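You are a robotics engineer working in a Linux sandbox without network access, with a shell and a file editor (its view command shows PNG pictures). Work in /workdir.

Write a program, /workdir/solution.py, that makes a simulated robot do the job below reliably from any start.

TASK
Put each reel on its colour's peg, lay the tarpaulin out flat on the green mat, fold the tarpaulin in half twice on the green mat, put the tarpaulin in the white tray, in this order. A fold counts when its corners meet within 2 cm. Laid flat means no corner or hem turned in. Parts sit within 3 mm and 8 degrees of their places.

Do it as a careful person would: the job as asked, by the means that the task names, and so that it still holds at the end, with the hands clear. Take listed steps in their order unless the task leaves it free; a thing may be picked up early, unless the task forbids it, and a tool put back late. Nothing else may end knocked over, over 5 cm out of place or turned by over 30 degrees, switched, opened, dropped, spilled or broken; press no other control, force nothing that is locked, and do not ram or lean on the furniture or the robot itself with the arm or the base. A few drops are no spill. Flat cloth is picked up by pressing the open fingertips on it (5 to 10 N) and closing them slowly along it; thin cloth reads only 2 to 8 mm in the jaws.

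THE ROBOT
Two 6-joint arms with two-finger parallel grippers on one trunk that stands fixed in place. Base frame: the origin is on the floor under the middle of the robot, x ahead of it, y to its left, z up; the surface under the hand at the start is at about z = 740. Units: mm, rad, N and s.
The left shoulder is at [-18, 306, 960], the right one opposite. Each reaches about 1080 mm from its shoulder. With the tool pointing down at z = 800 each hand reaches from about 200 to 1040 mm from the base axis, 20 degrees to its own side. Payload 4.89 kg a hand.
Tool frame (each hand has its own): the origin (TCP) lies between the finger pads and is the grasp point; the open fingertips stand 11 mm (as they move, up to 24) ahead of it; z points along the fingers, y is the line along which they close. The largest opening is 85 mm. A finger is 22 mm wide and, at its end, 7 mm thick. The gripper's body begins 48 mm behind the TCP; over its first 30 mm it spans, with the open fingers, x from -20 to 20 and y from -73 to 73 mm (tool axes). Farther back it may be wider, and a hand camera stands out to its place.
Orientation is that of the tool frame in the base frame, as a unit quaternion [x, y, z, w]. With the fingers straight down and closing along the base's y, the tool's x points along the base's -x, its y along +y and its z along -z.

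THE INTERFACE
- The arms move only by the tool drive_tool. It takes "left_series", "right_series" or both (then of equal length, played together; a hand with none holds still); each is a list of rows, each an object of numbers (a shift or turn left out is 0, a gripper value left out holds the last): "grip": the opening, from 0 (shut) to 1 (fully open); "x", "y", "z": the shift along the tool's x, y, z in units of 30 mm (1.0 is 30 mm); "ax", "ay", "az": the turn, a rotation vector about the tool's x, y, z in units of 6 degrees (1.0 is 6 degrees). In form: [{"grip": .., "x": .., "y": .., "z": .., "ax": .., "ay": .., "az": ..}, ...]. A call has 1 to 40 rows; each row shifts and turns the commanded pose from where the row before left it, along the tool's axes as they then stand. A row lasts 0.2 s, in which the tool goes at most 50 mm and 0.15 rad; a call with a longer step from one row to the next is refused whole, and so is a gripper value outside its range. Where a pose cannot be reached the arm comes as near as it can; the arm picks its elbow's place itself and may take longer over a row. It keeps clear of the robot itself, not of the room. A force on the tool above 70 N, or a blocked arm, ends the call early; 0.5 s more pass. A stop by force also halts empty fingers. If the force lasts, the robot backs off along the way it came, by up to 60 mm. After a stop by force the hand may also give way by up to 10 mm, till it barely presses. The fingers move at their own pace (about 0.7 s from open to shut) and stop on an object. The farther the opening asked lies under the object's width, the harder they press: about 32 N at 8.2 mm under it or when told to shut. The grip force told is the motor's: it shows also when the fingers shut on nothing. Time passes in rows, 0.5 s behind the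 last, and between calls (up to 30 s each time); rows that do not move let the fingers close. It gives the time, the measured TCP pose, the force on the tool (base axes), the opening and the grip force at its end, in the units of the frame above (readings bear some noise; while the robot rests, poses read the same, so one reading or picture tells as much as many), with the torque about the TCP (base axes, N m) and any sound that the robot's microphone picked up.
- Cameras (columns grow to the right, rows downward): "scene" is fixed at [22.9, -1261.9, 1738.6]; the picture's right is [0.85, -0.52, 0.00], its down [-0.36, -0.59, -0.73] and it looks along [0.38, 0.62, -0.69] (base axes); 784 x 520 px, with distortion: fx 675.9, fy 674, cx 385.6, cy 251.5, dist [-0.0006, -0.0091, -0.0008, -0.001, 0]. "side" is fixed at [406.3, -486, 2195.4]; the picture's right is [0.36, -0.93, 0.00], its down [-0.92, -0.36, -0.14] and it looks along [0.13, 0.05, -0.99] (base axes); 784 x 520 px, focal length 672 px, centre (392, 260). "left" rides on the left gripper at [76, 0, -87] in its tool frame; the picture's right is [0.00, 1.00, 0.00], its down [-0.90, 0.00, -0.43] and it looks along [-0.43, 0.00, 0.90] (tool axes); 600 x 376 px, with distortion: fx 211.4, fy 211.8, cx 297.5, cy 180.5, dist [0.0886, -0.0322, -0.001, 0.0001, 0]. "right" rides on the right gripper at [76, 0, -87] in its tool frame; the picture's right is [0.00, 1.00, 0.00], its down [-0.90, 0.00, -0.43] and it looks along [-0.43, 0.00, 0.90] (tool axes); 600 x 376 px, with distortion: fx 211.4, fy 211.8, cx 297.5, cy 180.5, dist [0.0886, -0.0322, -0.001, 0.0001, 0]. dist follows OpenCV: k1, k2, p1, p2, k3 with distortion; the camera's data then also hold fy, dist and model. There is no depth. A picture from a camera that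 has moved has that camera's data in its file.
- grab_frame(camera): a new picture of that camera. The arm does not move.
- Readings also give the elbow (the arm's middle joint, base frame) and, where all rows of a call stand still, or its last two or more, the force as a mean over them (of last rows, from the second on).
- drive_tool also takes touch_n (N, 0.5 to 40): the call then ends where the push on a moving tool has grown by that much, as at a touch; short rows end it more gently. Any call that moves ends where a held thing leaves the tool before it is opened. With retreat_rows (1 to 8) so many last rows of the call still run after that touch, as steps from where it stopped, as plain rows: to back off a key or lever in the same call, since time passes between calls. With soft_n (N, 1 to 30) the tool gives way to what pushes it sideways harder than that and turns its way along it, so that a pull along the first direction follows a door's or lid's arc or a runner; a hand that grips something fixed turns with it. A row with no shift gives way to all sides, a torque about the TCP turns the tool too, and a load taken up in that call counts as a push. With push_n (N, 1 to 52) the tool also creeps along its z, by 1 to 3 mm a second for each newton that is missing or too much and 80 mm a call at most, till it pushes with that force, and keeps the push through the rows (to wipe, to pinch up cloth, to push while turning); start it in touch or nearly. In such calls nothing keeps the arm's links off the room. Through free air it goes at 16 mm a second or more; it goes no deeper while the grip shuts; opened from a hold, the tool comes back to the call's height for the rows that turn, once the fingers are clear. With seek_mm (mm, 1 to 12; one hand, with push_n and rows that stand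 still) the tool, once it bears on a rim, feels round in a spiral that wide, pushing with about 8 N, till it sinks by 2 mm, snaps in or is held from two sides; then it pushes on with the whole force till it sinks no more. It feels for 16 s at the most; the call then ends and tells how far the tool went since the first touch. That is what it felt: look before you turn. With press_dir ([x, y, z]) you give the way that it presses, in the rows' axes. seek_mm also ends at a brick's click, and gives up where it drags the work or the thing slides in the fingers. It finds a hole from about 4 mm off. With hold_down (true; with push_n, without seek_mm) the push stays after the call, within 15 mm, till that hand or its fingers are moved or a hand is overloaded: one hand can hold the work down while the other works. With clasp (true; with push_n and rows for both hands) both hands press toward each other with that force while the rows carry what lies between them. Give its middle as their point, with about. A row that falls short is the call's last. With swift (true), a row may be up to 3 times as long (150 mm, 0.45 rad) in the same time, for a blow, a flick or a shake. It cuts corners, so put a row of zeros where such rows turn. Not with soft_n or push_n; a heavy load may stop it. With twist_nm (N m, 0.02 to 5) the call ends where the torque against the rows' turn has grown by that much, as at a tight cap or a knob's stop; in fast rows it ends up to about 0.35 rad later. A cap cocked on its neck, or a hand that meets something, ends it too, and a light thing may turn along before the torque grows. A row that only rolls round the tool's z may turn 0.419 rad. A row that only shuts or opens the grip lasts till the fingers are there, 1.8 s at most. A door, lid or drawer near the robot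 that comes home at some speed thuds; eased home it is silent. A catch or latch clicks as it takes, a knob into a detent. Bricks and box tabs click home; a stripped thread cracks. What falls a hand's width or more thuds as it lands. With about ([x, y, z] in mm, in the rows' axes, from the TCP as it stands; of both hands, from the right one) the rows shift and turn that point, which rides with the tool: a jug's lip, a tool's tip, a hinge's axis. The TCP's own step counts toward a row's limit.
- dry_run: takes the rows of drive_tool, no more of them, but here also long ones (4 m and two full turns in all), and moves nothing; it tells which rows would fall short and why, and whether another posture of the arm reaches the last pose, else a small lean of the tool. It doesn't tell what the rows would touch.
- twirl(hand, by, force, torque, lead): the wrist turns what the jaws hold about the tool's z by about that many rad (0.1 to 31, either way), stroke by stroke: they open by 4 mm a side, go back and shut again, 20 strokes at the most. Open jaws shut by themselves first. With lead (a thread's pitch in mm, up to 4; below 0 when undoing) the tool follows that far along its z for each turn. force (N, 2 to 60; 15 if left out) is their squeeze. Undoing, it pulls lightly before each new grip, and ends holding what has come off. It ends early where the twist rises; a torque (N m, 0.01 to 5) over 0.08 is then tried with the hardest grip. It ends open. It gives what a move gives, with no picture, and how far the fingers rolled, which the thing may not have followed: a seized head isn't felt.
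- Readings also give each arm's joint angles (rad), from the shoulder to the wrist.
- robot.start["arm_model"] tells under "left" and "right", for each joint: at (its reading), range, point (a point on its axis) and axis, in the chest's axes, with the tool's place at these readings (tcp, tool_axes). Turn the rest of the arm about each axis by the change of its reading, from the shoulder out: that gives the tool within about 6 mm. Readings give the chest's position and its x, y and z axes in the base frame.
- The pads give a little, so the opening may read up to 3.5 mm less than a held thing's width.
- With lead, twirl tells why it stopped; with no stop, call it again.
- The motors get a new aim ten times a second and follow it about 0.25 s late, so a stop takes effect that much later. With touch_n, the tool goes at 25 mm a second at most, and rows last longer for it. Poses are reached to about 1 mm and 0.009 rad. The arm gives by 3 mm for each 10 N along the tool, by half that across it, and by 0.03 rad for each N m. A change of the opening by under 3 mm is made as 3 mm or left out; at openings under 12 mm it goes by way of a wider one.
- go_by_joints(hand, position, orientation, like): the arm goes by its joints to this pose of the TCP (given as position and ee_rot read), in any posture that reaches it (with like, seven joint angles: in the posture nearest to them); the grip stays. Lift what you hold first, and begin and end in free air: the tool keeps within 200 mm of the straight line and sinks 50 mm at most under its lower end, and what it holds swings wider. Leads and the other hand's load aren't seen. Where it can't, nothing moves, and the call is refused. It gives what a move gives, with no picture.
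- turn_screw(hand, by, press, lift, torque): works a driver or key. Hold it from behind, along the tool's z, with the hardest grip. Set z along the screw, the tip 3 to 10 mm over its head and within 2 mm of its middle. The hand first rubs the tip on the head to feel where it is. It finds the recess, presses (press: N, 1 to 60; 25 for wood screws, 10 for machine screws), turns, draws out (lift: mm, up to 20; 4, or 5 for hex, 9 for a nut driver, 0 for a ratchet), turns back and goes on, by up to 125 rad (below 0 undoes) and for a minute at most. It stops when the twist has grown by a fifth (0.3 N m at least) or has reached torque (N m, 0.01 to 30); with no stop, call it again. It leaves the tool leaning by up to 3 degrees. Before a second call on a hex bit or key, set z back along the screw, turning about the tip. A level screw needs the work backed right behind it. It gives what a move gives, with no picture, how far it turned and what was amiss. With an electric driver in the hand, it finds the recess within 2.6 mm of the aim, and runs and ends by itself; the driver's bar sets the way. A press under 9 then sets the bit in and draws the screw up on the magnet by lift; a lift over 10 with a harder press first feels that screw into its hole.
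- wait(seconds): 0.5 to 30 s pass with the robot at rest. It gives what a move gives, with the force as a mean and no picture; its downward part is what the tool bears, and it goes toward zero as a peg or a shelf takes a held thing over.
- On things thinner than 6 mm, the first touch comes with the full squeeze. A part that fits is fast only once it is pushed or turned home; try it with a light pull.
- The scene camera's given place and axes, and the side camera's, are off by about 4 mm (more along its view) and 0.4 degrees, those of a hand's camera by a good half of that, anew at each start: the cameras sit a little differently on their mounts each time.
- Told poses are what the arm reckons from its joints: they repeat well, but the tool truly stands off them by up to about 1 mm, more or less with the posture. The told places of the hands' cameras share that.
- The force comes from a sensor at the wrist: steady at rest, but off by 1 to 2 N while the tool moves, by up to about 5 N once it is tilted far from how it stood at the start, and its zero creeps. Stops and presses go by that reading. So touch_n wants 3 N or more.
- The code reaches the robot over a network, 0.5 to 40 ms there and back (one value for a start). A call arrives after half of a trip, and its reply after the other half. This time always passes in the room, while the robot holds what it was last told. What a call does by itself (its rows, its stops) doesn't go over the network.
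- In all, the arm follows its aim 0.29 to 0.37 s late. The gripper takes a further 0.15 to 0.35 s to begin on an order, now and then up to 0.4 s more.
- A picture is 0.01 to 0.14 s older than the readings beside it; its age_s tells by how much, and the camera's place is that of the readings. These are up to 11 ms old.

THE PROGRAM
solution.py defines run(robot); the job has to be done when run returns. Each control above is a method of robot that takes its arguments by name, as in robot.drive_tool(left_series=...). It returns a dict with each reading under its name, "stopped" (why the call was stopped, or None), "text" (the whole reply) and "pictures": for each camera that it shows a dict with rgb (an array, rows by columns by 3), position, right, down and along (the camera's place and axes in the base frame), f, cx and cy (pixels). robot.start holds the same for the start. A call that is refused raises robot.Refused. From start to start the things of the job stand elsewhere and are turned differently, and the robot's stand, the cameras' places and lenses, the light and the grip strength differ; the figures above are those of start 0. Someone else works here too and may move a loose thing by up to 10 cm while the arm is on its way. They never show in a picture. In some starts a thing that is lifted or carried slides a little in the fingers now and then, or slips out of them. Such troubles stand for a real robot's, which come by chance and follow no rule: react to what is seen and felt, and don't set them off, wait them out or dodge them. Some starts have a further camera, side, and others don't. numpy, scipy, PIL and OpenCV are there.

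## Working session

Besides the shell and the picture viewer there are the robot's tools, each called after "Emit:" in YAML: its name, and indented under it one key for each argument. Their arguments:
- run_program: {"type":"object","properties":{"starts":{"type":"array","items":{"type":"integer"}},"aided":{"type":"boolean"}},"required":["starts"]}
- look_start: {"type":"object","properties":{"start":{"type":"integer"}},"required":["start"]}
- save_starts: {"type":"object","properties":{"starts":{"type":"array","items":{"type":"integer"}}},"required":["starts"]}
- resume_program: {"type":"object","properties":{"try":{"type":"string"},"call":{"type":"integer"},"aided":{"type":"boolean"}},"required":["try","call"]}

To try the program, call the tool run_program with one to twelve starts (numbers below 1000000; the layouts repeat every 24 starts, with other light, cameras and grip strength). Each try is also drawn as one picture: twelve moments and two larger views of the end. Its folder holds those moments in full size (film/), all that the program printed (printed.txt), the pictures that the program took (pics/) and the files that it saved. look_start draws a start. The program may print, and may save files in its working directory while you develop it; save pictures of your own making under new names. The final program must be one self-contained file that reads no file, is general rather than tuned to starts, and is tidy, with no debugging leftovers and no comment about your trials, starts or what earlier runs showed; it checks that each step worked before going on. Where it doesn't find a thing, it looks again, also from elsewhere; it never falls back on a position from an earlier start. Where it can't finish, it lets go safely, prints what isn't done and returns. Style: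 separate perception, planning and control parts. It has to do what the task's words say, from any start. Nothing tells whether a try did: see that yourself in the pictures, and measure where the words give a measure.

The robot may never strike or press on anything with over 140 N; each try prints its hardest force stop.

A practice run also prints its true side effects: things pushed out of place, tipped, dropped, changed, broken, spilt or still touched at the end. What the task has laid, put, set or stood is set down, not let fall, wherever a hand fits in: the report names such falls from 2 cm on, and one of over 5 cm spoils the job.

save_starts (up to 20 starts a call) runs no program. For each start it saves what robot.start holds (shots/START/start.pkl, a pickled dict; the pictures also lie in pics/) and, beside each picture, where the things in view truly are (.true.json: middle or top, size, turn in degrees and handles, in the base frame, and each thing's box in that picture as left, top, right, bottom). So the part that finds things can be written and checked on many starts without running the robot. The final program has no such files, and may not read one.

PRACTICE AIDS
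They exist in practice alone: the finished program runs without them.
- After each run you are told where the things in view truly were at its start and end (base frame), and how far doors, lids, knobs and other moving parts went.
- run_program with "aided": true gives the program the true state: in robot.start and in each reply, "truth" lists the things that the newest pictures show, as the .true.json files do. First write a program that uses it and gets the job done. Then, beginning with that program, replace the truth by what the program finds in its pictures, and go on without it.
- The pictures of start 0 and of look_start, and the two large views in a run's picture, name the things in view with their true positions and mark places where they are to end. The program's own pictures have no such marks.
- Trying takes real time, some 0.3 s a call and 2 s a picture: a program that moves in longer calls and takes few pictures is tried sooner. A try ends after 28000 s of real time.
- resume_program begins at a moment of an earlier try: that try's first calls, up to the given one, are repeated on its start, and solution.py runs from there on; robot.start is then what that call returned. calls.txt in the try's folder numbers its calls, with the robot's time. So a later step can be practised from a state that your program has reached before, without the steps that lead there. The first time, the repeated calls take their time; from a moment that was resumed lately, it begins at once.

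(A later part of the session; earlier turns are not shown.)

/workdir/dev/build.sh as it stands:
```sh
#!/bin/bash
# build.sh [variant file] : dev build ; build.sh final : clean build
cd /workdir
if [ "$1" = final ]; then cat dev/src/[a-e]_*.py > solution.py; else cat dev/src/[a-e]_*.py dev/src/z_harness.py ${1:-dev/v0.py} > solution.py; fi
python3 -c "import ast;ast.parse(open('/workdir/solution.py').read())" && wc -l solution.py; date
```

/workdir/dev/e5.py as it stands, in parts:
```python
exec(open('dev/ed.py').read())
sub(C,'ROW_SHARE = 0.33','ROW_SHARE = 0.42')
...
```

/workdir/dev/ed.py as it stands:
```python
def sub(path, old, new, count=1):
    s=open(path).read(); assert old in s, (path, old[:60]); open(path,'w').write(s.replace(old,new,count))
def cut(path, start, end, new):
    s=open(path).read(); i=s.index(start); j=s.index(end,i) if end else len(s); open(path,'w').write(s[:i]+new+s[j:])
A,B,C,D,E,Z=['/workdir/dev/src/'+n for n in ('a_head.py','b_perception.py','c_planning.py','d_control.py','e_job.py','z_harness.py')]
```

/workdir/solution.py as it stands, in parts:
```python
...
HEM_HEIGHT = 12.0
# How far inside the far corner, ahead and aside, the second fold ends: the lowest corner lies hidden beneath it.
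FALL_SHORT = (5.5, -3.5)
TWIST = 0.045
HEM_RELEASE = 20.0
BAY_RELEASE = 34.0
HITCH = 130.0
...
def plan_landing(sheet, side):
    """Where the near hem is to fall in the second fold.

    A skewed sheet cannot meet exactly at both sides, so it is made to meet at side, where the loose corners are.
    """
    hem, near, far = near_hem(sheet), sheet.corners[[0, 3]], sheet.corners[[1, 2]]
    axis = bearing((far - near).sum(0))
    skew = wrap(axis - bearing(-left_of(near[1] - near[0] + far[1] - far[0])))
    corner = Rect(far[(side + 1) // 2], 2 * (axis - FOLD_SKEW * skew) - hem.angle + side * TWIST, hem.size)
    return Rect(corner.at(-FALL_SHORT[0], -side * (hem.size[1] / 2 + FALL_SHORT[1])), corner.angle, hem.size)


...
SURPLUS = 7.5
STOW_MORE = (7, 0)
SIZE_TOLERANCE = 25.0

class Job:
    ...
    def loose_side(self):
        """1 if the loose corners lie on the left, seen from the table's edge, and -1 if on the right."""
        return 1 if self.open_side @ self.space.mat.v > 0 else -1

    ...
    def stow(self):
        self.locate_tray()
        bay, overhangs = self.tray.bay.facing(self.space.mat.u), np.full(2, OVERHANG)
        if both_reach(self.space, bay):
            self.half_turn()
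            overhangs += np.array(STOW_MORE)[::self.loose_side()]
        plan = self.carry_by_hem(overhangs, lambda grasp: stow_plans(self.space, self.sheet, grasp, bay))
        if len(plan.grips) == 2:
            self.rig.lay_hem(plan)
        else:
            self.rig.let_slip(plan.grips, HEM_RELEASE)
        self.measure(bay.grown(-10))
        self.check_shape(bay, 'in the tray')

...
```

View /workdir/dev/o.jpg

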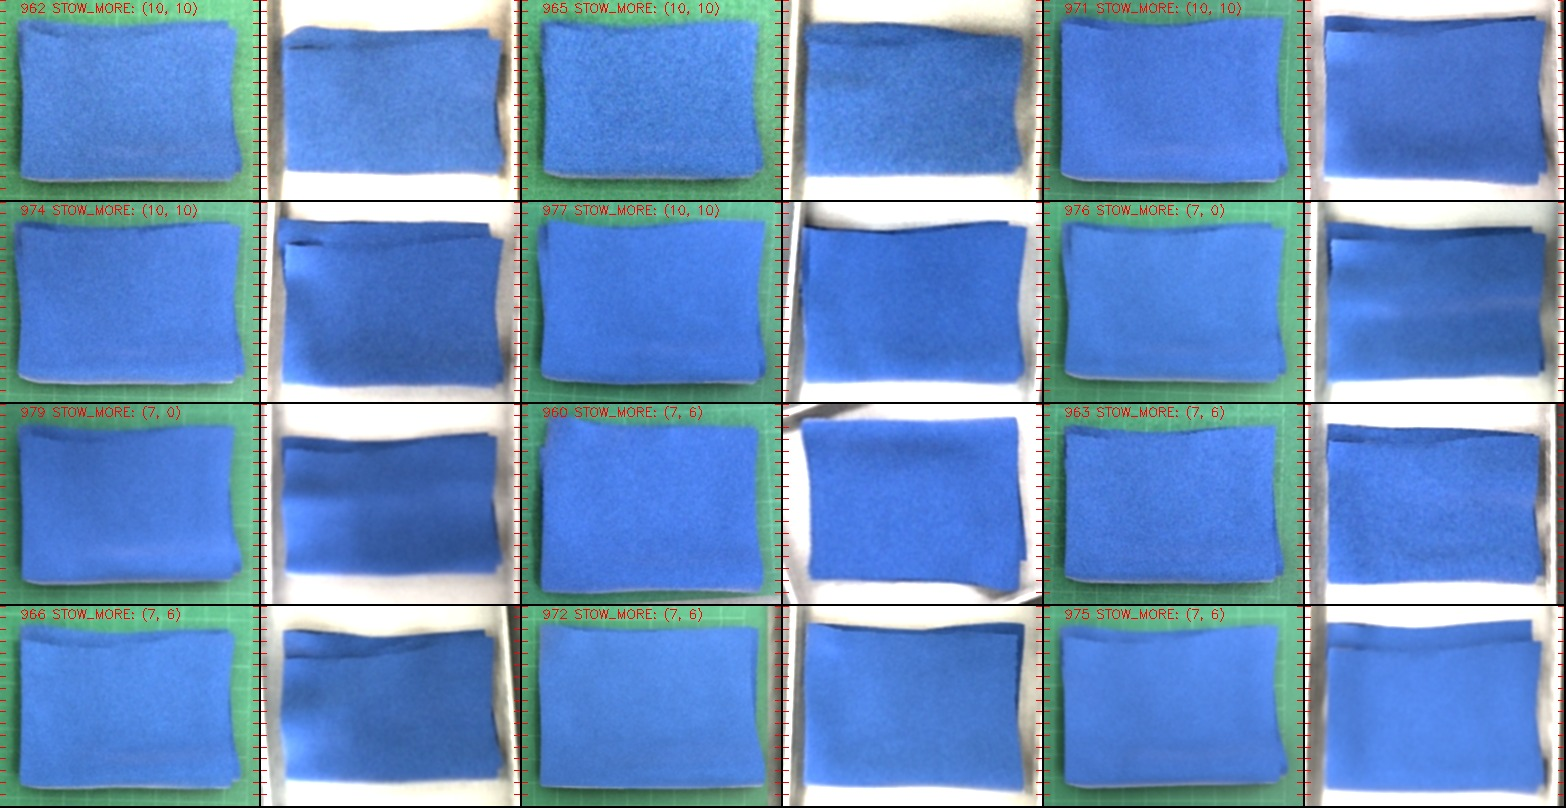

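```bash
cd /workdir && for s in 977 976 974 971; do echo $s; grep -h "^OFFS\|^TARP f2" runs/067_start$s/log.txt | cut -c1-170; done; grep -n "OFFS" -B6 -A3 dev/src/z_harness.py
```

```text
977
OFFS -1 [-4.9 -7.1] other 1.2 flap 24.4 lean -0.2
OFFS -1 [ 6.2 -1.1] other 14.9 flap 24.4 lean -0.2
OFFS -1 [1.  3.4] other 8.8 flap 24.4 lean -0.2
OFFS -1 [-3.6  3.3] other 5.3 flap 24.4 lean -0.2
OFFS -1 [-6.8  1.1] other 3.0 flap 24.4 lean -0.2
TARP f2 [[707, 110, 748], [705, 114, 747], [704, 120, 744], [695, 123, 743]] top 763.0 open 0.27 {'01': [2, -4, 1], '02': [3, -10, 4], '03': [12, -13, 5], '12': [1, -6, 3
TARP f2 [[565, 290, 748], [566, 286, 747], [567, 281, 744], [576, 277, 743]] top 759.0 open 0.27 {'01': [-1, 4, 1], '02': [-2, 9, 4], '03': [-11, 13, 5], '12': [-1, 5, 3]
TARP f2 [[424, 283, 726], [426, 278, 723], [427, 272, 721], [434, 269, 726]] top 759.0 open 0.25 {'01': [-2, 5, 3], '02': [-3, 11, 5], '03': [-10, 14, 0], '12': [-1, 6, 2
TARP f2 [[639, 42, 750], [639, 36, 749], [635, 26, 747], [643, 24, 746]] top 764.0 open 0.27 {'01': [0, 6, 1], '02': [4, 16, 3], '03': [-4, 18, 4], '12': [4, 10, 2], '13'
976
OFFS -1 [-4.7 -2.3] other -2.4 flap 23.8 lean -0.2
OFFS -1 [1.8 0.1] other 3.5 flap 23.8 lean -0.2
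TARP f2 [[743, -45, 749], [742, -39, 747], [749, -34, 745], [742, -31, 743]] top 764.0 open 0.27 {'01': [1, -6, 2], '02': [-6, -11, 4], '03': [1, -14, 6], '12': [-7, -5, 
TARP f2 [[623, 144, 749], [623, 138, 747], [616, 134, 745], [623, 130, 743]] top 764.0 open 0.27 {'01': [0, 6, 2], '02': [7, 10, 4], '03': [0, 14, 6], '12': [7, 4, 2], '1
TARP f2 [[482, 135, 741], [482, 129, 739], [476, 125, 733], [484, 121, 734]] top 764.0 open 0.26 {'01': [0, 6, 2], '02': [6, 10, 8], '03': [-2, 14, 7], '12': [6, 4, 6], '
TARP f2 [[683, -105, 751], [683, -112, 749], [677, -116, 746], [687, -119, 746]] top 765.0 open 0.26 {'01': [0, 7, 2], '02': [6, 11, 5], '03': [-4, 14, 5], '12': [6, 4, 3
974
OFFS -1 [-5.6 -1.2] other -3.6 flap 23.4 lean -0.2
OFFS -1 [1.3 1.2] other -1.0 flap 23.4 lean -0.2
TARP f2 [[596, -43, 747], [595, -38, 745], [600, -34, 745], [592, -30, 743]] top 764.0 open 0.26 {'01': [1, -5, 2], '02': [-4, -9, 2], '03': [4, -13, 4], '12': [-5, -4, 0
TARP f2 [[471, 142, 747], [472, 137, 746], [466, 133, 745], [474, 129, 743]] top 764.0 open 0.28 {'01': [-1, 5, 1], '02': [5, 9, 2], '03': [-3, 13, 4], '12': [6, 4, 1], '
TARP f2 [[325, 142, 727], [326, 136, 725], [326, 132, 717], [335, 128, 719]] top 765.0 open 0.24 {'01': [-1, 6, 2], '02': [-1, 10, 10], '03': [-10, 14, 8], '12': [0, 4, 8
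TARP f2 [[530, -108, 754], [529, -114, 753], [518, -119, 746], [523, -120, 746]] top 765.0 open 0.27 {'01': [1, 6, 1], '02': [12, 11, 8], '03': [7, 12, 8], '12': [11, 5, 
971
OFFS -1 [-3.7  1.9] other -0.9 flap 22.8 lean -0.2
TARP f2 [[853, 58, 748], [851, 64, 747], [852, 62, 745], [843, 67, 743]] top 764.0 open 0.26 {'01': [2, -6, 1], '02': [1, -4, 3], '03': [10, -9, 5], '12': [-1, 2, 2], '13
TARP f2 [[721, 235, 749], [724, 229, 747], [722, 231, 745], [731, 226, 743]] top 764.0 open 0.26 {'01': [-3, 6, 2], '02': [-1, 4, 4], '03': [-10, 9, 6], '12': [2, -2, 2],
TARP f2 [[573, 229, 727], [575, 223, 726], [575, 225, 723], [583, 221, 727]] top 764.0 open 0.26 {'01': [-2, 6, 1], '02': [-2, 4, 4], '03': [-10, 8, 0], '12': [0, -2, 3],
TARP f2 [[797, 0, 750], [797, -8, 749], [792, -9, 748], [802, -11, 746]] top 764.0 open 0.26 {'01': [0, 8, 1], '02': [5, 9, 2], '03': [-5, 11, 4], '12': [5, 1, 1], '13': 
71-_after(Job, 'corner_gaps', _cg)
72-_before(Job, 'rescue', lambda j, c, sq, up: log('RESCUE', c, _rect(sq), up))
73-_after(Rig, 'press', lambda rig, r, poses, o, f: log('PRESS', o, f, {h[0]: (rig.force(h), (rig.pose(h).R.T @ rig.readings[h + '_torque'] * 1000).round(), round(rig.tips(h)[2] - MAT_Z, 1), round(1000 * rig.pose(h).R[2, 1])) for h in poses}))
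74-_after(Rig, 'tauten', lambda rig, r, spots: log('TAUT', length(r['left']), rig.force('left'), rig.force('right')))
75-_co = Job.corner_offset
76-def _co2(j, plan, side):
77:    r = _co(j, plan, side); log('OFFS', side, r and r[0], 'other', r and round(r[1], 1), 'flap', round(flap(j.sheet, plan.grasp), 1), 'lean', plan.stations[-1].lean); return r
78-Job.corner_offset = _co2
79-_after(Rig, 'take_hem', lambda rig, r, plan, n: log('HOLD', r, {k: np.round(v, 1) for k, v in plan.grips.items()}, 'open', [rig.opening(h) for h in HANDS]))
80-_before(Job, 'fold_again', lambda j: log('SHIFT', j.lower_shift, j.open_side))
```

```bash
cd /workdir && cat > dev/_x.py <<'EOF'
exec(open('dev/ed.py').read())
sub(C, """# How far inside the far corner, ahead and aside, the second fold ends: the lowest corner lies hidden beneath it.
FALL_SHORT = (5.5, -3.5)
TWIST = 0.045
""", """# How far inside the far corner, ahead and aside, the second fold ends: the lowest corner lies hidden beneath it.
FALL_SHORT = (5.5, -2.5)
# The turn of the hem in the second fold that brings its end at the first crease forward, where the bend is bulkier.
TWIST = 0.04
""")
sub(C, """    A skewed sheet cannot meet exactly at both sides, so it is made to meet at side, where the loose corners are.
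""", """    A skewed sheet cannot meet exactly at both sides, so it is aimed at side, where the loose corners are.
""")
sub(E, "STOW_MORE = (7, 0)\n", "LOOSE_OVERHANG = 7.0\n")
sub(E, "overhangs += np.array(STOW_MORE)[::self.loose_side()]", "overhangs += np.array([LOOSE_OVERHANG, 0])[::self.loose_side()]")
EOF
python3 dev/_x.py && diff <(cat dev/src_ctx15a/[a-e]_*.py) <(cat dev/src/[a-e]_*.py); dev/build.sh final; awk 'length>120' solution.py | wc -l; python3 -m pyflakes solution.py 2>&1 | head
```

```text
581c581,583
< FALL_SHORT = (5.5, 2.5)
---
> FALL_SHORT = (5.5, -2.5)
> # The turn of the hem in the second fold that brings its end at the first crease forward, where the bend is bulkier.
> TWIST = 0.04
1079c1081
<     A skewed sheet cannot meet exactly at both sides, so it is made to meet at side, where the loose corners are.
---
>     A skewed sheet cannot meet exactly at both sides, so it is aimed at side, where the loose corners are.
1084c1086
<     corner = Rect(far[(side + 1) // 2], 2 * (axis - FOLD_SKEW * skew) - hem.angle, hem.size)
---
>     corner = Rect(far[(side + 1) // 2], 2 * (axis - FOLD_SKEW * skew) - hem.angle + side * TWIST, hem.size)
1494a1497
> LOOSE_OVERHANG = 7.0
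1932c1935
<             overhangs += np.array([7, 0])[::self.loose_side()]
---
>             overhangs += np.array([LOOSE_OVERHANG, 0])[::self.loose_side()]
1967 solution.py
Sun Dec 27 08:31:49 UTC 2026
0
python3.13: No module named pyflakes
```

```bash
cd /workdir && cat > dev/_x.py <<'EOF'
exec(open('dev/ed.py').read())
sub(C, "# The turn of the hem in the second fold that brings its end at the first crease forward, where the bend is bulkier.",
 "# The turn of the hem in the second fold that brings its other end, at the first crease, a little farther ahead.")
EOF
python3 dev/_x.py && dev/build.sh final && cp solution.py dev/final_068.py && cp -r dev/src dev/src_ctx16a
```

```text
1967 solution.py
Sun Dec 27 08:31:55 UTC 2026
```

Emit:
run_program:
  starts: [2424,2425,2426,2427,2428,2429,2430,2431,2432,2433,2434,2435]

```text
start 2424: the program ran to its end; ended at 284 s after 151 calls; force stops 0; side effects: none; picture: runs/068_start2424/film.png
truly, at the start (base frame, mm): red strap reel middle [609.0, -624.0, 755.0], turned -151.0 degrees; yellow strap reel middle [541.0, -532.0, 755.0], turned -167.0 degrees; green strap reel middle [606.0, -323.0, 755.0], turned -153.0 degrees; black strap reel middle [485.0, -445.0, 755.0], turned 73.0 degrees; tarpaulin middle [882.0, -227.0, 741.0], its own corners [[1108.0, -261.0, 745.0], [856.0, -9.0, 743.0], [664.0, -189.0, 745.0], [917.0, -445.0, 741.0]], 100% lying open; green mat top [636.0, -439.0, 742.0], turned -135.0 degrees; white tray top [430.0, -706.0, 745.0], turned -135.0 degrees; white tray middle [403.0, -679.0, 758.0], turned -135.0 degrees; spare servo middle [232.0, -733.0, 750.0], turned -127.0 degrees; bearing packet middle [307.0, -810.0, 749.0], turned -141.0 degrees
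truly, at the end (base frame, mm): red strap reel middle [367.0, -537.0, 758.0], turned -151.0 degrees; yellow strap reel middle [332.0, -573.0, 758.0], turned -167.0 degrees; green strap reel middle [298.0, -607.0, 758.0], turned -153.0 degrees; black strap reel middle [262.0, -641.0, 758.0], turned 73.0 degrees; tarpaulin middle [429.0, -716.0, 749.0], its own corners [[531.0, -760.0, 746.0], [515.0, -753.0, 746.0], [525.0, -767.0, 754.0], [523.0, -769.0, 749.0]], 28% lying open; green mat top [636.0, -439.0, 742.0], turned -135.0 degrees; white tray top [430.0, -705.0, 745.0], turned -135.0 degrees; white tray middle [403.0, -678.0, 758.0], turned -135.0 degrees; bearing packet middle [307.0, -810.0, 749.0], turned -141.0 degrees; spare servo middle [232.0, -733.0, 750.0], turned -127.0 degrees; spares box left side middle [231.0, -849.0, 741.0], turned to -0.0 degrees (shut 90.0, open 0.0); spares box left front ear middle [168.0, -786.0, 741.0], turned to -0.0 degrees (shut 90.0, open 0.0); spares box left back ear middle [293.0, -912.0, 741.0], turned to 0.0 degrees (shut 90.0, open 0.0); spares box left lid wing middle [349.0, -982.0, 741.0], turned to 0.0 degrees (shut 90.0, open 0.0)
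truly, parts that move: spares box left front ear turns from 90 (shut) to 0 (open) degrees: -0 at the start, -0 to -0 on the way, -0 at the end; spares box left side turns from 90 (shut) to 0 (open) degrees: -0 at the start, -0 to -0 on the way, -0 at the end; spares box left back ear turns from 90 (shut) to 0 (open) degrees: 0 at the start, 0 to 0 on the way, 0 at the end; spares box inner wall turns from 90 (shut) to 0 (open) degrees: -0 at the start, -0 to -0 on the way, -0 at the end; spares box wall top turns from 90 (shut) to 0 (open) degrees: -0 at the start, -0 to -0 on the way, -0 at the end; spares box front wall turns from 90 (shut) to 0 (open) degrees: -0 at the start, -0 to -0 on the way, -0 at the end; spares box left lid wing turns from 90 (shut) to 0 (open) degrees: 0 at the start, 0 to 0 on the way, 0 at the end; spares box back wall turns from 90 (shut) to 0 (open) degrees: -0 at the start, -0 to -0 on the way, -0 at the end
Done.

start 2425: the program ran to its end; ended at 316 s after 173 calls; force stops 0; side effects: none; picture: runs/068_start2425/film.png
truly, at the start (base frame, mm): red strap reel middle [747.0, 151.0, 755.0], turned 56.0 degrees; yellow strap reel middle [865.0, 43.0, 755.0], turned 118.0 degrees; green strap reel middle [790.0, 273.0, 755.0], turned -120.0 degrees; black strap reel middle [780.0, 67.0, 755.0], turned -90.0 degrees; tarpaulin middle [736.0, 522.0, 741.0], its own corners [[909.0, 647.0, 710.0], [563.0, 647.0, 757.0], [560.0, 387.0, 742.0], [919.0, 401.0, 743.0]], 98% lying open; green mat top [760.0, 190.0, 742.0], turned -90.0 degrees; white tray top [803.0, -145.0, 745.0], turned -90.0 degrees; spare servo middle [682.0, -305.0, 750.0], turned -82.0 degrees; white tray middle [765.0, -145.0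, 758.0], turned -90.0 degrees; spares box left front ear middle [675.0, -387.0, 741.0], turned to -0.0 degrees (shut 90.0, open 0.0); bearing packet middle [790.0, -305.0, 749.0], turned -96.0 degrees; spares box left side middle [764.0, -387.0, 741.0], turned to -0.0 degrees (shut 90.0, open 0.0)
truly, at the end (base frame, mm): red strap reel middle [641.0, -73.0, 758.0], turned 56.0 degrees; yellow strap reel middle [641.0, -122.0, 758.0], turned 118.0 degrees; green strap reel middle [641.0, -171.0, 758.0], turned -120.0 degrees; black strap reel middle [641.0, -220.0, 758.0], turned -84.0 degrees; tarpaulin middle [805.0, -149.0, 751.0], its own corners [[745.0, -59.0, 751.0], [745.0, -66.0, 749.0], [745.0, -65.0, 748.0], [734.0, -72.0, 746.0]], 27% lying open; green mat top [760.0, 190.0, 742.0], turned -90.0 degrees; white tray top [804.0, -146.0, 745.0], turned -90.0 degrees; spare servo middle [682.0, -305.0, 750.0], turned -82.0 degrees; spares box left front ear middle [675.0, -387.0, 741.0], turned to -0.0 degrees (shut 90.0, open 0.0); spares box inner wall middle [616.0, -500.0, 741.0], turned to -0.0 degrees (shut 90.0, open 0.0); spares box wall top middle [645.0, -500.0, 741.0], turned to -0.0 degrees (shut 90.0, open 0.0); spares box front wall middle [675.0, -500.0, 741.0], turned to -0.0 degrees (shut 90.0, open 0.0); spares box left side middle [764.0, -387.0, 741.0], turned to -0.0 degrees (shut 90.0, open 0.0); bearing packet middle [790.0, -305.0, 749.0], turned -96.0 degrees
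truly, parts that move: spares box left front ear turns from 90 (shut) to 0 (open) degrees: -0 at the start, -0 to -0 on the way, -0 at the end; spares box left side turns from 90 (shut) to 0 (open) degrees: -0 at the start, -0 to -0 on the way, -0 at the end; spares box inner wall turns from 90 (shut) to 0 (open) degrees: -0 at the start, -0 to -0 on the way, -0 at the end; spares box wall top turns from 90 (shut) to 0 (open) degrees: -0 at the start, -0 to -0 on the way, -0 at the end; spares box front wall turns from 90 (shut) to 0 (open) degrees: -0 at the start, -0 to -0 on the way, -0 at the end; spares box left back ear turns from 90 (shut) to 0 (open) degrees: 0 at the start, 0 to 0 on the way, 0 at the end; spares box left lid wing turns from 90 (shut) to 0 (open) degrees: 0 at the start, 0 to 0 on the way, 0 at the end; spares box right front ear turns from 90 (shut) to 0 (open) degrees: -0 at the start, -0 to -0 on the way, -0 at the end
Done.

start 2426: the program ran to its end; ended at 317 s after 170 calls; force stops 0; side effects: none; picture: runs/068_start2426/film.png
truly, at the start (base frame, mm): red strap reel middle [742.0, 225.0, 755.0], turned -7.0 degrees; yellow strap reel middle [786.0, 170.0, 755.0], turned -126.0 degrees; green strap reel middle [670.0, 137.0, 755.0], turned -120.0 degrees; black strap reel middle [819.0, 83.0, 755.0], turned 10.0 degrees; tarpaulin middle [671.0, 569.0, 741.0], its own corners [[862.0, 699.0, 742.0], [511.0, 699.0, 743.0], [483.0, 449.0, 741.0], [843.0, 431.0, 743.0]], 100% lying open; green mat top [710.0, 240.0, 742.0], turned -90.0 degrees; white tray top [753.0, -95.0, 745.0], turned -90.0 degrees; white tray middle [715.0, -95.0, 758.0], turned -90.0 degrees; spare servo middle [632.0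, -255.0, 750.0], turned -82.0 degrees; bearing packet middle [740.0, -255.0, 749.0], turned -96.0 degrees
truly, at the end (base frame, mm): red strap reel middle [591.0, -21.0, 758.0], turned -8.0 degrees; yellow strap reel middle [590.0, -70.0, 758.0], turned -124.0 degrees; green strap reel middle [590.0, -120.0, 758.0], turned -120.0 degrees; black strap reel middle [591.0, -169.0, 758.0], turned 10.0 degrees; tarpaulin middle [747.0, -100.0, 752.0], its own corners [[686.0, -10.0, 749.0], [687.0, -17.0, 748.0], [686.0, -18.0, 746.0], [701.0, -22.0, 746.0]], 25% lying open; green mat top [710.0, 240.0, 742.0], turned -90.0 degrees; white tray top [753.0, -95.0, 745.0], turned -90.0 degrees; spares box left front ear middle [625.0, -337.0, 741.0], turned to -0.0 degrees (shut 90.0, open 0.0); spare servo middle [632.0, -255.0, 750.0], turned -82.0 degrees; spares box inner wall middle [566.0, -450.0, 741.0], turned to -0.0 degrees (shut 90.0, open 0.0); spares box wall top middle [595.0, -450.0, 741.0], turned to -0.0 degrees (shut 90.0, open 0.0); spares box front wall middle [625.0, -450.0, 741.0], turned to -0.0 degrees (shut 90.0, open 0.0); spares box left side middle [714.0, -337.0, 741.0], turned to -0.0 degrees (shut 90.0, open 0.0); bearing packet middle [740.0, -255.0, 749.0], turned -96.0 degrees; spares box middle [714.0, -450.0, 741.0], turned -90.0 degrees; spares box right front ear middle [625.0, -563.0, 741.0], turned to -0.0 degrees (shut 90.0, open 0.0)
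truly, parts that move: spares box left front ear turns from 90 (shut) to 0 (open) degrees: -0 at the start, -0 to -0 on the way, -0 at the end; spares box left side turns from 90 (shut) to 0 (open) degrees: -0 at the start, -0 to -0 on the way, -0 at the end; spares box inner wall turns from 90 (shut) to 0 (open) degrees: -0 at the start, -0 to -0 on the way, -0 at the end; spares box wall top turns from 90 (shut) to 0 (open) degrees: -0 at the start, -0 to -0 on the way, -0 at the end; spares box front wall turns from 90 (shut) to 0 (open) degrees: -0 at the start, -0 to -0 on the way, -0 at the end; spares box left back ear turns from 90 (shut) to 0 (open) degrees: 0 at the start, 0 to 0 on the way, 0 at the end; spares box left lid wing turns from 90 (shut) to 0 (open) degrees: 0 at the start, 0 to 0 on the way, 0 at the end; spares box right front ear turns from 90 (shut) to 0 (open) degrees: -0 at the start, -0 to -0 on the way, -0 at the end
Done.

start 2427: the program ran to its end; ended at 308 s after 165 calls; force stops 0; side effects: none; picture: runs/068_start2427/film.png
truly, at the start (base frame, mm): red strap reel middle [677.0, 112.0, 755.0], turned 63.0 degrees; yellow strap reel middle [624.0, 169.0, 755.0], turned -133.0 degrees; green strap reel middle [589.0, 241.0, 755.0], turned 76.0 degrees; black strap reel middle [775.0, 117.0, 755.0], turned 178.0 degrees; tarpaulin middle [675.0, 570.0, 742.0], its own corners [[857.0, 699.0, 756.0], [510.0, 697.0, 743.0], [494.0, 439.0, 742.0], [854.0, 441.0, 744.0]], 100% lying open; green mat top [710.0, 240.0, 742.0], turned -90.0 degrees; white tray top [753.0, -95.0, 745.0], turned -90.0 degrees; white tray middle [715.0, -95.0, 758.0], turned -90.0 degrees; spare servo middle [632.0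, -255.0, 750.0], turned -82.0 degrees; bearing packet middle [740.0, -255.0, 749.0], turned -96.0 degrees; spares box left front ear middle [625.0, -337.0, 741.0], turned to -0.0 degrees (shut 90.0, open 0.0); spares box left side middle [714.0, -337.0, 741.0], turned to -0.0 degrees (shut 90.0, open 0.0); spares box left back ear middle [802.0, -337.0, 741.0], turned to 0.0 degrees (shut 90.0, open 0.0); spares box left lid wing middle [892.0, -347.0, 741.0], turned to 0.0 degrees (shut 90.0, open 0.0); spares box front wall middle [625.0, -450.0, 741.0], turned to -0.0 degrees (shut 90.0, open 0.0); spares box wall top middle [595.0, -450.0, 741.0], turned to -0.0 degrees (shut 90.0, open 0.0)
truly, at the end (base frame, mm): red strap reel middle [590.0, -22.0, 758.0], turned 63.0 degrees; yellow strap reel middle [590.0, -71.0, 758.0], turned -133.0 degrees; green strap reel middle [590.0, -120.0, 758.0], turned 76.0 degrees; black strap reel middle [590.0, -169.0, 758.0], turned 178.0 degrees; tarpaulin middle [750.0, -97.0, 753.0], its own corners [[689.0, -8.0, 749.0], [692.0, -15.0, 748.0], [686.0, -19.0, 746.0], [700.0, -21.0, 746.0]], 25% lying open; green mat top [710.0, 240.0, 742.0], turned -90.0 degrees; white tray top [753.0, -95.0, 745.0], turned -90.0 degrees; spare servo middle [632.0, -255.0, 750.0], turned -82.0 degrees; spares box left front ear middle [625.0, -337.0, 741.0], turned to -0.0 degrees (shut 90.0, open 0.0); spares box inner wall middle [566.0, -450.0, 741.0], turned to -0.0 degrees (shut 90.0, open 0.0); spares box wall top middle [595.0, -450.0, 741.0], turned to -0.0 degrees (shut 90.0, open 0.0); spares box front wall middle [625.0, -450.0, 741.0], turned to -0.0 degrees (shut 90.0, open 0.0); spares box left side middle [714.0,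 -337.0, 741.0], turned to -0.0 degrees (shut 90.0, open 0.0); bearing packet middle [740.0, -255.0, 749.0], turned -96.0 degrees; white tray middle [715.0, -95.0, 758.0], turned -90.0 degrees
truly, parts that move: spares box left front ear turns from 90 (shut) to 0 (open) degrees: -0 at the start, -0 to -0 on the way, -0 at the end; spares box left side turns from 90 (shut) to 0 (open) degrees: -0 at the start, -0 to -0 on the way, -0 at the end; spares box left back ear turns from 90 (shut) to 0 (open) degrees: 0 at the start, 0 to 0 on the way, 0 at the end; spares box left lid wing turns from 90 (shut) to 0 (open) degrees: 0 at the start, 0 to 0 on the way, 0 at the end; spares box front wall turns from 90 (shut) to 0 (open) degrees: -0 at the start, -0 to -0 on the way, -0 at the end; spares box wall top turns from 90 (shut) to 0 (open) degrees: -0 at the start, -0 to -0 on the way, -0 at the end; spares box inner wall turns from 90 (shut) to 0 (open) degrees: -0 at the start, -0 to -0 on the way, -0 at the end; spares box back wall turns from 90 (shut) to 0 (open) degrees: -0 at the start, -0 to -0 on the way, -0 at the end
Done.

start 2428: the program ran to its end; ended at 325 s after 175 calls; force stops 0; side effects: none; picture: runs/068_start2428/film.png
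truly, at the start (base frame, mm): red strap reel middle [800.0, 205.0, 755.0], turned 14.0 degrees; yellow strap reel middle [726.0, 212.0, 755.0], turned -153.0 degrees; green strap reel middle [841.0, 105.0, 755.0], turned 78.0 degrees; black strap reel middle [631.0, 281.0, 755.0], turned 128.0 degrees; tarpaulin middle [714.0, 602.0, 741.0], its own corners [[901.0, 741.0, 738.0], [541.0, 741.0, 739.0], [532.0, 471.0, 744.0], [893.0, 472.0, 743.0]], 100% lying open; green mat top [710.0, 290.0, 742.0], turned -90.0 degrees; white tray top [753.0, -45.0, 745.0], turned -90.0 degrees; white tray middle [715.0, -45.0, 758.0], turned -90.0 degrees; spare servo middle [632.0, -205.0, 750.0], turned -82.0 degrees; bearing packet middle [740.0, -205.0, 749.0], turned -96.0 degrees; spares box left front ear middle [625.0, -287.0, 741.0], turned to -0.0 degrees (shut 90.0, open 0.0); spares box left side middle [714.0, -287.0, 741.0], turned to -0.0 degrees (shut 90.0, open 0.0)
truly, at the end (base frame, mm): red strap reel middle [590.0, 28.0, 758.0], turned 14.0 degrees; yellow strap reel middle [590.0, -20.0, 758.0], turned 176.0 degrees; green strap reel middle [590.0, -70.0, 758.0], turned 77.0 degrees; black strap reel middle [590.0, -118.0, 758.0], turned 130.0 degrees; tarpaulin middle [747.0, -47.0, 752.0], its own corners [[692.0, 44.0, 749.0], [691.0, 37.0, 748.0], [687.0, 37.0, 746.0], [703.0, 33.0, 746.0]], 26% lying open; green mat top [710.0, 290.0, 742.0], turned -90.0 degrees; white tray top [753.0, -45.0, 745.0], turned -90.0 degrees; spare servo middle [632.0, -205.0, 750.0], turned -82.0 degrees; spares box left front ear middle [625.0, -287.0, 741.0], turned to -0.0 degrees (shut 90.0, open 0.0); spares box inner wall middle [566.0, -400.0, 741.0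], turned to -0.0 degrees (shut 90.0, open 0.0); spares box wall top middle [595.0, -400.0, 741.0], turned to -0.0 degrees (shut 90.0, open 0.0); spares box front wall middle [625.0, -400.0, 741.0], turned to -0.0 degrees (shut 90.0, open 0.0); spares box left side middle [714.0, -287.0, 741.0], turned to -0.0 degrees (shut 90.0, open 0.0); bearing packet middle [740.0, -205.0, 749.0], turned -96.0 degrees; spares box middle [714.0, -400.0, 741.0], turned -90.0 degrees
truly, parts that move: spares box left front ear turns from 90 (shut) to 0 (open) degrees: -0 at the start, -0 to -0 on the way, -0 at the end; spares box left side turns from 90 (shut) to 0 (open) degrees: -0 at the start, -0 to -0 on the way, -0 at the end; spares box inner wall turns from 90 (shut) to 0 (open) degrees: -0 at the start, -0 to -0 on the way, -0 at the end; spares box wall top turns from 90 (shut) to 0 (open) degrees: -0 at the start, -0 to -0 on the way, -0 at the end; spares box front wall turns from 90 (shut) to 0 (open) degrees: -0 at the start, -0 to -0 on the way, -0 at the end; spares box left back ear turns from 90 (shut) to 0 (open) degrees: 0 at the start, 0 to 0 on the way, 0 at the end; spares box left lid wing turns from 90 (shut) to 0 (open) degrees: 0 at the start, 0 to 0 on the way, 0 at the end; spares box right front ear turns from 90 (shut) to 0 (open) degrees: -0 at the start, -0 to -0 on the way, -0 at the end
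The black reel: the fingers missed it.
Done.

start 2429: the program ran to its end; ended at 322 s after 173 calls; force stops 0; side effects: none; picture: runs/068_start2429/film.png
truly, at the start (base frame, mm): red strap reel middle [605.0, 229.0, 755.0], turned 138.0 degrees; yellow strap reel middle [571.0, 157.0, 755.0], turned -148.0 degrees; green strap reel middle [695.0, 210.0, 755.0], turned -138.0 degrees; black strap reel middle [743.0, 138.0, 755.0], turned 52.0 degrees; tarpaulin middle [664.0, 613.0, 741.0], its own corners [[843.0, 749.0, 758.0], [490.0, 748.0, 739.0], [485.0, 478.0, 744.0], [846.0, 488.0, 742.0]], 100% lying open; green mat top [660.0, 290.0, 742.0], turned -90.0 degrees; white tray top [703.0, -45.0, 745.0], turned -90.0 degrees; white tray middle [665.0, -45.0, 758.0], turned -90.0 degrees; spare servo middle [582.0, -205.0, 750.0], turned -82.0 degrees; bearing packet middle [690.0, -205.0, 749.0], turned -96.0 degrees; spares box left front ear middle [575.0, -287.0, 741.0], turned to -0.0 degrees (shut 90.0, open 0.0); spares box left side middle [664.0, -287.0, 741.0], turned to -0.0 degrees (shut 90.0, open 0.0)
truly, at the end (base frame, mm): red strap reel middle [540.0, 29.0, 758.0], turned 137.0 degrees; yellow strap reel middle [539.0, -21.0, 758.0], turned -148.0 degrees; green strap reel middle [539.0, -70.0, 758.0], turned -138.0 degrees; black strap reel middle [539.0, -119.0, 758.0], turned 51.0 degrees; tarpaulin middle [703.0, -48.0, 750.0], its own corners [[635.0, 40.0, 751.0], [634.0, 34.0, 749.0], [628.0, 28.0, 748.0], [638.0, 27.0, 746.0]], 26% lying open; green mat top [660.0, 290.0, 742.0], turned -90.0 degrees; white tray top [703.0, -45.0, 745.0], turned -90.0 degrees; spares box inner wall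 middle [516.0, -400.0, 741.0], turned to -0.0 degrees (shut 90.0, open 0.0); spares box wall top middle [545.0, -400.0, 741.0], turned to -0.0 degrees (shut 90.0, open 0.0); spares box left front ear middle [575.0, -287.0, 741.0], turned to -0.0 degrees (shut 90.0, open 0.0); spares box front wall middle [575.0, -400.0, 741.0], turned to -0.0 degrees (shut 90.0, open 0.0); spare servo middle [582.0, -205.0, 750.0], turned -82.0 degrees; spares box left side middle [664.0, -287.0, 741.0], turned to -0.0 degrees (shut 90.0, open 0.0); spares box right front ear middle [575.0, -513.0, 741.0], turned to -0.0 degrees (shut 90.0, open 0.0); spares box middle [664.0, -400.0, 741.0], turned -90.0 degrees; bearing packet middle [690.0, -205.0, 749.0], turned -96.0 degrees
truly, parts that move: spares box left front ear turns from 90 (shut) to 0 (open) degrees: -0 at the start, -0 to -0 on the way, -0 at the end; spares box left side turns from 90 (shut) to 0 (open) degrees: -0 at the start, -0 to -0 on the way, -0 at the end; spares box inner wall turns from 90 (shut) to 0 (open) degrees: -0 at the start, -0 to -0 on the way, -0 at the end; spares box wall top turns from 90 (shut) to 0 (open) degrees: -0 at the start, -0 to -0 on the way, -0 at the end; spares box front wall turns from 90 (shut) to 0 (open) degrees: -0 at the start, -0 to -0 on the way, -0 at the end; spares box left back ear turns from 90 (shut) to 0 (open) degrees: 0 at the start, 0 to 0 on the way, 0 at the end; spares box left lid wing turns from 90 (shut) to 0 (open) degrees: 0 at the start, 0 to 0 on the way, 0 at the end; spares box right side turns from 90 (shut) to 0 (open) degrees: -0 at the start, -0 to -0 on the way, -0 at the end
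Done.

start 2430: the program ran to its end; ended at 371 s after 196 calls; force stops 0; side effects: none; picture: runs/068_start2430/film.png
truly, at the start (base frame, mm): red strap reel middle [785.0, 91.0, 755.0], turned -55.0 degrees; yellow strap reel middle [732.0, 235.0, 755.0], turned -132.0 degrees; green strap reel middle [707.0, 154.0, 755.0], turned -127.0 degrees; black strap reel middle [874.0, 143.0, 755.0], turned -52.0 degrees; tarpaulin middle [765.0, 554.0, 741.0], its own corners [[952.0, 693.0, 736.0], [592.0, 693.0, 737.0], [583.0, 423.0, 744.0], [944.0, 424.0, 743.0]], 100% lying open; green mat top [760.0, 240.0, 742.0], turned -90.0 degrees; white tray top [803.0, -95.0, 745.0], turned -90.0 degrees; white tray middle [765.0, -95.0, 758.0], turned -90.0 degrees; spare servo middle [682.0, -255.0, 750.0], turned -82.0 degrees; bearing packet middle [790.0, -255.0, 749.0], turned -96.0 degrees; spares box left front ear middle [675.0, -337.0, 741.0], turned to -0.0 degrees (shut 90.0, open 0.0)
truly, at the end (base frame, mm): red strap reel middle [640.0, -22.0, 758.0], turned -54.0 degrees; yellow strap reel middle [639.0, -71.0, 758.0], turned -133.0 degrees; green strap reel middle [640.0, -120.0, 758.0], turned 163.0 degrees; black strap reel middle [639.0, -168.0, 758.0], turned -52.0 degrees; tarpaulin middle [806.0, -93.0, 752.0], its own corners [[752.0, -3.0, 751.0], [751.0, -11.0, 750.0], [745.0, -8.0, 748.0], [757.0, -12.0, 746.0]], 24% lying open; green mat top [760.0, 240.0, 742.0], turned -90.0 degrees; white tray top [803.0, -95.0, 745.0], turned -90.0 degrees; spare servo middle [682.0, -255.0, 750.0], turned -82.0 degrees; spares box left front ear middle [675.0, -337.0, 741.0], turned to -0.0 degrees (shut 90.0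, open 0.0); spares box inner wall middle [616.0, -450.0, 741.0], turned to -0.0 degrees (shut 90.0, open 0.0); spares box wall top middle [645.0, -450.0, 741.0], turned to -0.0 degrees (shut 90.0, open 0.0); spares box front wall middle [675.0, -450.0, 741.0], turned to -0.0 degrees (shut 90.0, open 0.0); spares box left side middle [764.0, -337.0, 741.0], turned to -0.0 degrees (shut 90.0, open 0.0)
truly, parts that move: spares box left front ear turns from 90 (shut) to 0 (open) degrees: -0 at the start, -0 to -0 on the way, -0 at the end; spares box left side turns from 90 (shut) to 0 (open) degrees: -0 at the start, -0 to -0 on the way, -0 at the end; spares box inner wall turns from 90 (shut) to 0 (open) degrees: -0 at the start, -0 to -0 on the way, -0 at the end; spares box wall top turns from 90 (shut) to 0 (open) degrees: -0 at the start, -0 to -0 on the way, -0 at the end; spares box front wall turns from 90 (shut) to 0 (open) degrees: -0 at the start, -0 to -0 on the way, -0 at the end; spares box left back ear turns from 90 (shut) to 0 (open) degrees: 0 at the start, 0 to 0 on the way, 0 at the end; spares box left lid wing turns from 90 (shut) to 0 (open) degrees: 0 at the start, 0 to 0 on the way, 0 at the end; spares box back wall turns from 90 (shut) to 0 (open) degrees: -0 at the start, -0 to -0 on the way, -0 at the end
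The green reel: stopped in row 4 (left hand): the held thing left the tool; the commanded pose is now the measured one.
Done.

start 2431: the program ran to its end; ended at 180 s after 110 calls; force stops 1, the hardest at 89 N; side effects: none; picture: runs/068_start2431/film.png
truly, at the start (base frame, mm): red strap reel middle [814.0, 46.0, 755.0], turned 126.0 degrees; yellow strap reel middle [698.0, 188.0, 755.0], turned 93.0 degrees; green strap reel middle [709.0, 120.0, 755.0], turned 126.0 degrees; black strap reel middle [641.0, 100.0, 755.0], turned -12.0 degrees; tarpaulin middle [796.0, 516.0, 741.0], its own corners [[959.0, 640.0, 723.0], [620.0, 648.0, 740.0], [621.0, 378.0, 744.0], [980.0, 396.0, 741.0]], 100% lying open; green mat top [760.0, 190.0, 742.0], turned -90.0 degrees; white tray top [803.0, -145.0, 745.0], turned -90.0 degrees; white tray middle [765.0, -145.0, 758.0], turned -90.0 degrees; spare servo middle [682.0, -305.0, 750.0], turned -82.0 degrees; bearing packet middle [790.0, -305.0, 749.0], turned -96.0 degrees; spares box left front ear middle [675.0, -387.0, 741.0], turned to -0.0 degrees (shut 90.0, open 0.0)
truly, at the end (base frame, mm): red strap reel middle [639.0, -72.0, 758.0], turned 125.0 degrees; yellow strap reel middle [639.0, -121.0, 758.0], turned 93.0 degrees; green strap reel middle [639.0, -170.0, 758.0], turned 126.0 degrees; black strap reel middle [639.0, -218.0, 758.0], turned 17.0 degrees; tarpaulin middle [734.0, 194.0, 743.0], its own corners [[893.0, 28.0, 743.0], [850.0, 383.0, 743.0], [581.0, 357.0, 744.0], [627.0, 3.0, 743.0]], 100% lying open; green mat top [760.0, 190.0, 742.0], turned -90.0 degrees; white tray top [803.0, -145.0, 745.0], turned -90.0 degrees; spare servo middle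 [682.0, -305.0, 750.0], turned -82.0 degrees; spares box inner wall middle [616.0, -500.0, 741.0], turned to -0.0 degrees (shut 90.0, open 0.0); spares box left front ear middle [675.0, -387.0, 741.0], turned to -0.0 degrees (shut 90.0, open 0.0); spares box wall top middle [645.0, -500.0, 741.0], turned to -0.0 degrees (shut 90.0, open 0.0); spares box front wall middle [675.0, -500.0, 741.0], turned to -0.0 degrees (shut 90.0, open 0.0); spares box left side middle [764.0, -387.0, 741.0], turned to -0.0 degrees (shut 90.0, open 0.0); bearing packet middle [790.0, -305.0, 749.0], turned -96.0 degrees; spares box middle [764.0, -500.0, 741.0], turned -90.0 degrees; spares box right front ear middle [675.0, -613.0, 741.0], turned to -0.0 degrees (shut 90.0, open 0.0)
truly, parts that move: spares box left front ear turns from 90 (shut) to 0 (open) degrees: -0 at the start, -0 to -0 on the way, -0 at the end; spares box left side turns from 90 (shut) to 0 (open) degrees: -0 at the start, -0 to -0 on the way, -0 at the end; spares box inner wall turns from 90 (shut) to 0 (open) degrees: -0 at the start, -0 to -0 on the way, -0 at the end; spares box wall top turns from 90 (shut) to 0 (open) degrees: -0 at the start, -0 to -0 on the way, -0 at the end; spares box front wall turns from 90 (shut) to 0 (open) degrees: -0 at the start, -0 to -0 on the way, -0 at the end; spares box left back ear turns from 90 (shut) to 0 (open) degrees: 0 at the start, 0 to 0 on the way, 0 at the end; spares box left lid wing turns from 90 (shut) to 0 (open) degrees: 0 at the start, 0 to 0 on the way, 0 at the end; spares box right front ear turns from 90 (shut) to 0 (open) degrees: -0 at the start, -0 to -0 on the way, -0 at the end
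Stopped: the tarpaulin was not found.
Not done: laying the tarpaulin out; the first fold; the second fold; the tarpaulin in the tray.

start 2432: the program ran to its end; ended at 340 s after 181 calls; force stops 0; side effects: none; picture: runs/068_start2432/film.png
truly, at the start (base frame, mm): red strap reel middle [565.0, 49.0, 755.0], turned -35.0 degrees; yellow strap reel middle [624.0, 29.0, 755.0], turned 26.0 degrees; green strap reel middle [508.0, 63.0, 755.0], turned -41.0 degrees; black strap reel middle [523.0, 128.0, 755.0], turned -4.0 degrees; tarpaulin middle [512.0, 473.0, 741.0], its own corners [[688.0, 595.0, 727.0], [359.0, 597.0, 713.0], [326.0, 350.0, 738.0], [687.0, 341.0, 744.0]], 98% lying open; green mat top [560.0, 140.0, 742.0], turned -90.0 degrees; white tray top [603.0, -195.0, 745.0], turned -90.0 degrees; white tray middle [565.0, -195.0, 758.0], turned -90.0 degrees; bearing packet middle [590.0, -355.0, 749.0], turned -96.0 degrees; spare servo middle [482.0, -355.0, 750.0], turned -82.0 degrees
truly, at the end (base frame, mm): red strap reel middle [441.0, -122.0, 758.0], turned -35.0 degrees; yellow strap reel middle [440.0, -171.0, 758.0], turned 23.0 degrees; green strap reel middle [441.0, -219.0, 758.0], turned -85.0 degrees; black strap reel middle [440.0, -268.0, 758.0], turned -4.0 degrees; tarpaulin middle [600.0, -196.0, 752.0], its own corners [[540.0, -106.0, 748.0], [541.0, -112.0, 747.0], [538.0, -114.0, 746.0], [552.0, -117.0, 746.0]], 25% lying open; green mat top [560.0, 140.0, 742.0], turned -90.0 degrees; white tray top [603.0, -195.0, 745.0], turned -90.0 degrees; spares box left front ear middle [475.0, -437.0, 741.0], turned to -0.0 degrees (shut 90.0, open 0.0); spares box front wall middle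 [475.0, -550.0, 741.0], turned to -0.0 degrees (shut 90.0, open 0.0); spare servo middle [482.0, -355.0, 750.0], turned -82.0 degrees; spares box wall top middle [445.0, -550.0, 741.0], turned to -0.0 degrees (shut 90.0, open 0.0); spares box inner wall middle [416.0, -550.0, 741.0], turned to -0.0 degrees (shut 90.0, open 0.0); spares box left side middle [564.0, -437.0, 741.0], turned to -0.0 degrees (shut 90.0, open 0.0); spares box middle [564.0, -550.0, 741.0], turned -90.0 degrees; bearing packet middle [590.0, -355.0, 749.0], turned -96.0 degrees; spares box left back ear middle [652.0, -437.0, 741.0], turned to 0.0 degrees (shut 90.0, open 0.0)
truly, parts that move: spares box left front ear turns from 90 (shut) to 0 (open) degrees: -0 at the start, -0 to -0 on the way, -0 at the end; spares box left side turns from 90 (shut) to 0 (open) degrees: -0 at the start, -0 to -0 on the way, -0 at the end; spares box inner wall turns from 90 (shut) to 0 (open) degrees: -0 at the start, -0 to -0 on the way, -0 at the end; spares box wall top turns from 90 (shut) to 0 (open) degrees: -0 at the start, -0 to -0 on the way, -0 at the end; spares box front wall turns from 90 (shut) to 0 (open) degrees: -0 at the start, -0 to -0 on the way, -0 at the end; spares box left back ear turns from 90 (shut) to 0 (open) degrees: 0 at the start, 0 to 0 on the way, 0 at the end; spares box left lid wing turns from 90 (shut) to 0 (open) degrees: 0 at the start, 0 to 0 on the way, 0 at the end; spares box right front ear turns from 90 (shut) to 0 (open) degrees: -0 at the start, -0 to -0 on the way, -0 at the end
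The yellow reel: the fingers missed it.
Done.

start 2433: the program ran to its end; ended at 350 s after 187 calls; force stops 0; side effects: none; picture: runs/068_start2433/film.png
truly, at the start (base frame, mm): red strap reel middle [661.0, 23.0, 755.0], turned -153.0 degrees; yellow strap reel middle [770.0, 134.0, 755.0], turned 167.0 degrees; green strap reel middle [615.0, 103.0, 755.0], turned 127.0 degrees; black strap reel middle [768.0, -3.0, 755.0], turned 47.0 degrees; tarpaulin middle [662.0, 459.0, 741.0], its own corners [[853.0, 591.0, 736.0], [494.0, 596.0, 734.0], [476.0, 336.0, 740.0], [836.0, 325.0, 743.0]], 100% lying open; green mat top [710.0, 140.0, 742.0], turned -90.0 degrees; white tray top [753.0, -195.0, 745.0], turned -90.0 degrees; white tray middle [715.0, -195.0, 758.0], turned -90.0 degrees; spare servo middle [632.0, -355.0, 750.0], turned -82.0 degrees; bearing packet middle [740.0, -355.0, 749.0], turned -96.0 degrees; spares box left front ear middle [625.0, -437.0, 741.0], turned to -0.0 degrees (shut 90.0, open 0.0)
truly, at the end (base frame, mm): red strap reel middle [589.0, -122.0, 758.0], turned -153.0 degrees; yellow strap reel middle [590.0, -171.0, 758.0], turned 166.0 degrees; green strap reel middle [591.0, -220.0, 758.0], turned 128.0 degrees; black strap reel middle [590.0, -269.0, 758.0], turned 45.0 degrees; tarpaulin middle [752.0, -194.0, 753.0], its own corners [[700.0, -107.0, 762.0], [699.0, -113.0, 761.0], [691.0, -113.0, 758.0], [698.0, -115.0, 755.0]], 25% lying open; green mat top [710.0, 140.0, 742.0], turned -90.0 degrees; white tray top [753.0, -195.0, 745.0], turned -90.0 degrees; spare servo middle [632.0, -355.0, 750.0], turned -82.0 degrees; spares box left front ear middle [625.0, -437.0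, 741.0], turned to -0.0 degrees (shut 90.0, open 0.0); spares box inner wall middle [566.0, -550.0, 741.0], turned to -0.0 degrees (shut 90.0, open 0.0); spares box wall top middle [595.0, -550.0, 741.0], turned to -0.0 degrees (shut 90.0, open 0.0); spares box front wall middle [625.0, -550.0, 741.0], turned to -0.0 degrees (shut 90.0, open 0.0); spares box left side middle [714.0, -437.0, 741.0], turned to -0.0 degrees (shut 90.0, open 0.0); bearing packet middle [740.0, -355.0, 749.0], turned -96.0 degrees; white tray middle [715.0, -195.0, 758.0], turned -90.0 degrees; spares box middle [714.0, -550.0, 741.0], turned -90.0 degrees
truly, parts that move: spares box left front ear turns from 90 (shut) to 0 (open) degrees: -0 at the start, -0 to -0 on the way, -0 at the end; spares box left side turns from 90 (shut) to 0 (open) degrees: -0 at the start, -0 to -0 on the way, -0 at the end; spares box inner wall turns from 90 (shut) to 0 (open) degrees: -0 at the start, -0 to -0 on the way, -0 at the end; spares box wall top turns from 90 (shut) to 0 (open) degrees: -0 at the start, -0 to -0 on the way, -0 at the end; spares box front wall turns from 90 (shut) to 0 (open) degrees: -0 at the start, -0 to -0 on the way, -0 at the end; spares box left back ear turns from 90 (shut) to 0 (open) degrees: 0 at the start, 0 to 0 on the way, 0 at the end; spares box left lid wing turns from 90 (shut) to 0 (open) degrees: 0 at the start, 0 to 0 on the way, 0 at the end; spares box right front ear turns from 90 (shut) to 0 (open) degrees: -0 at the start, -0 to -0 on the way, -0 at the end
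The black reel: it did not go down over the peg.
The black reel: it is no longer where it was seen.
Done.

start 2434: the program ran to its end; ended at 317 s after 168 calls; force stops 0; side effects: none; picture: runs/068_start2434/film.png
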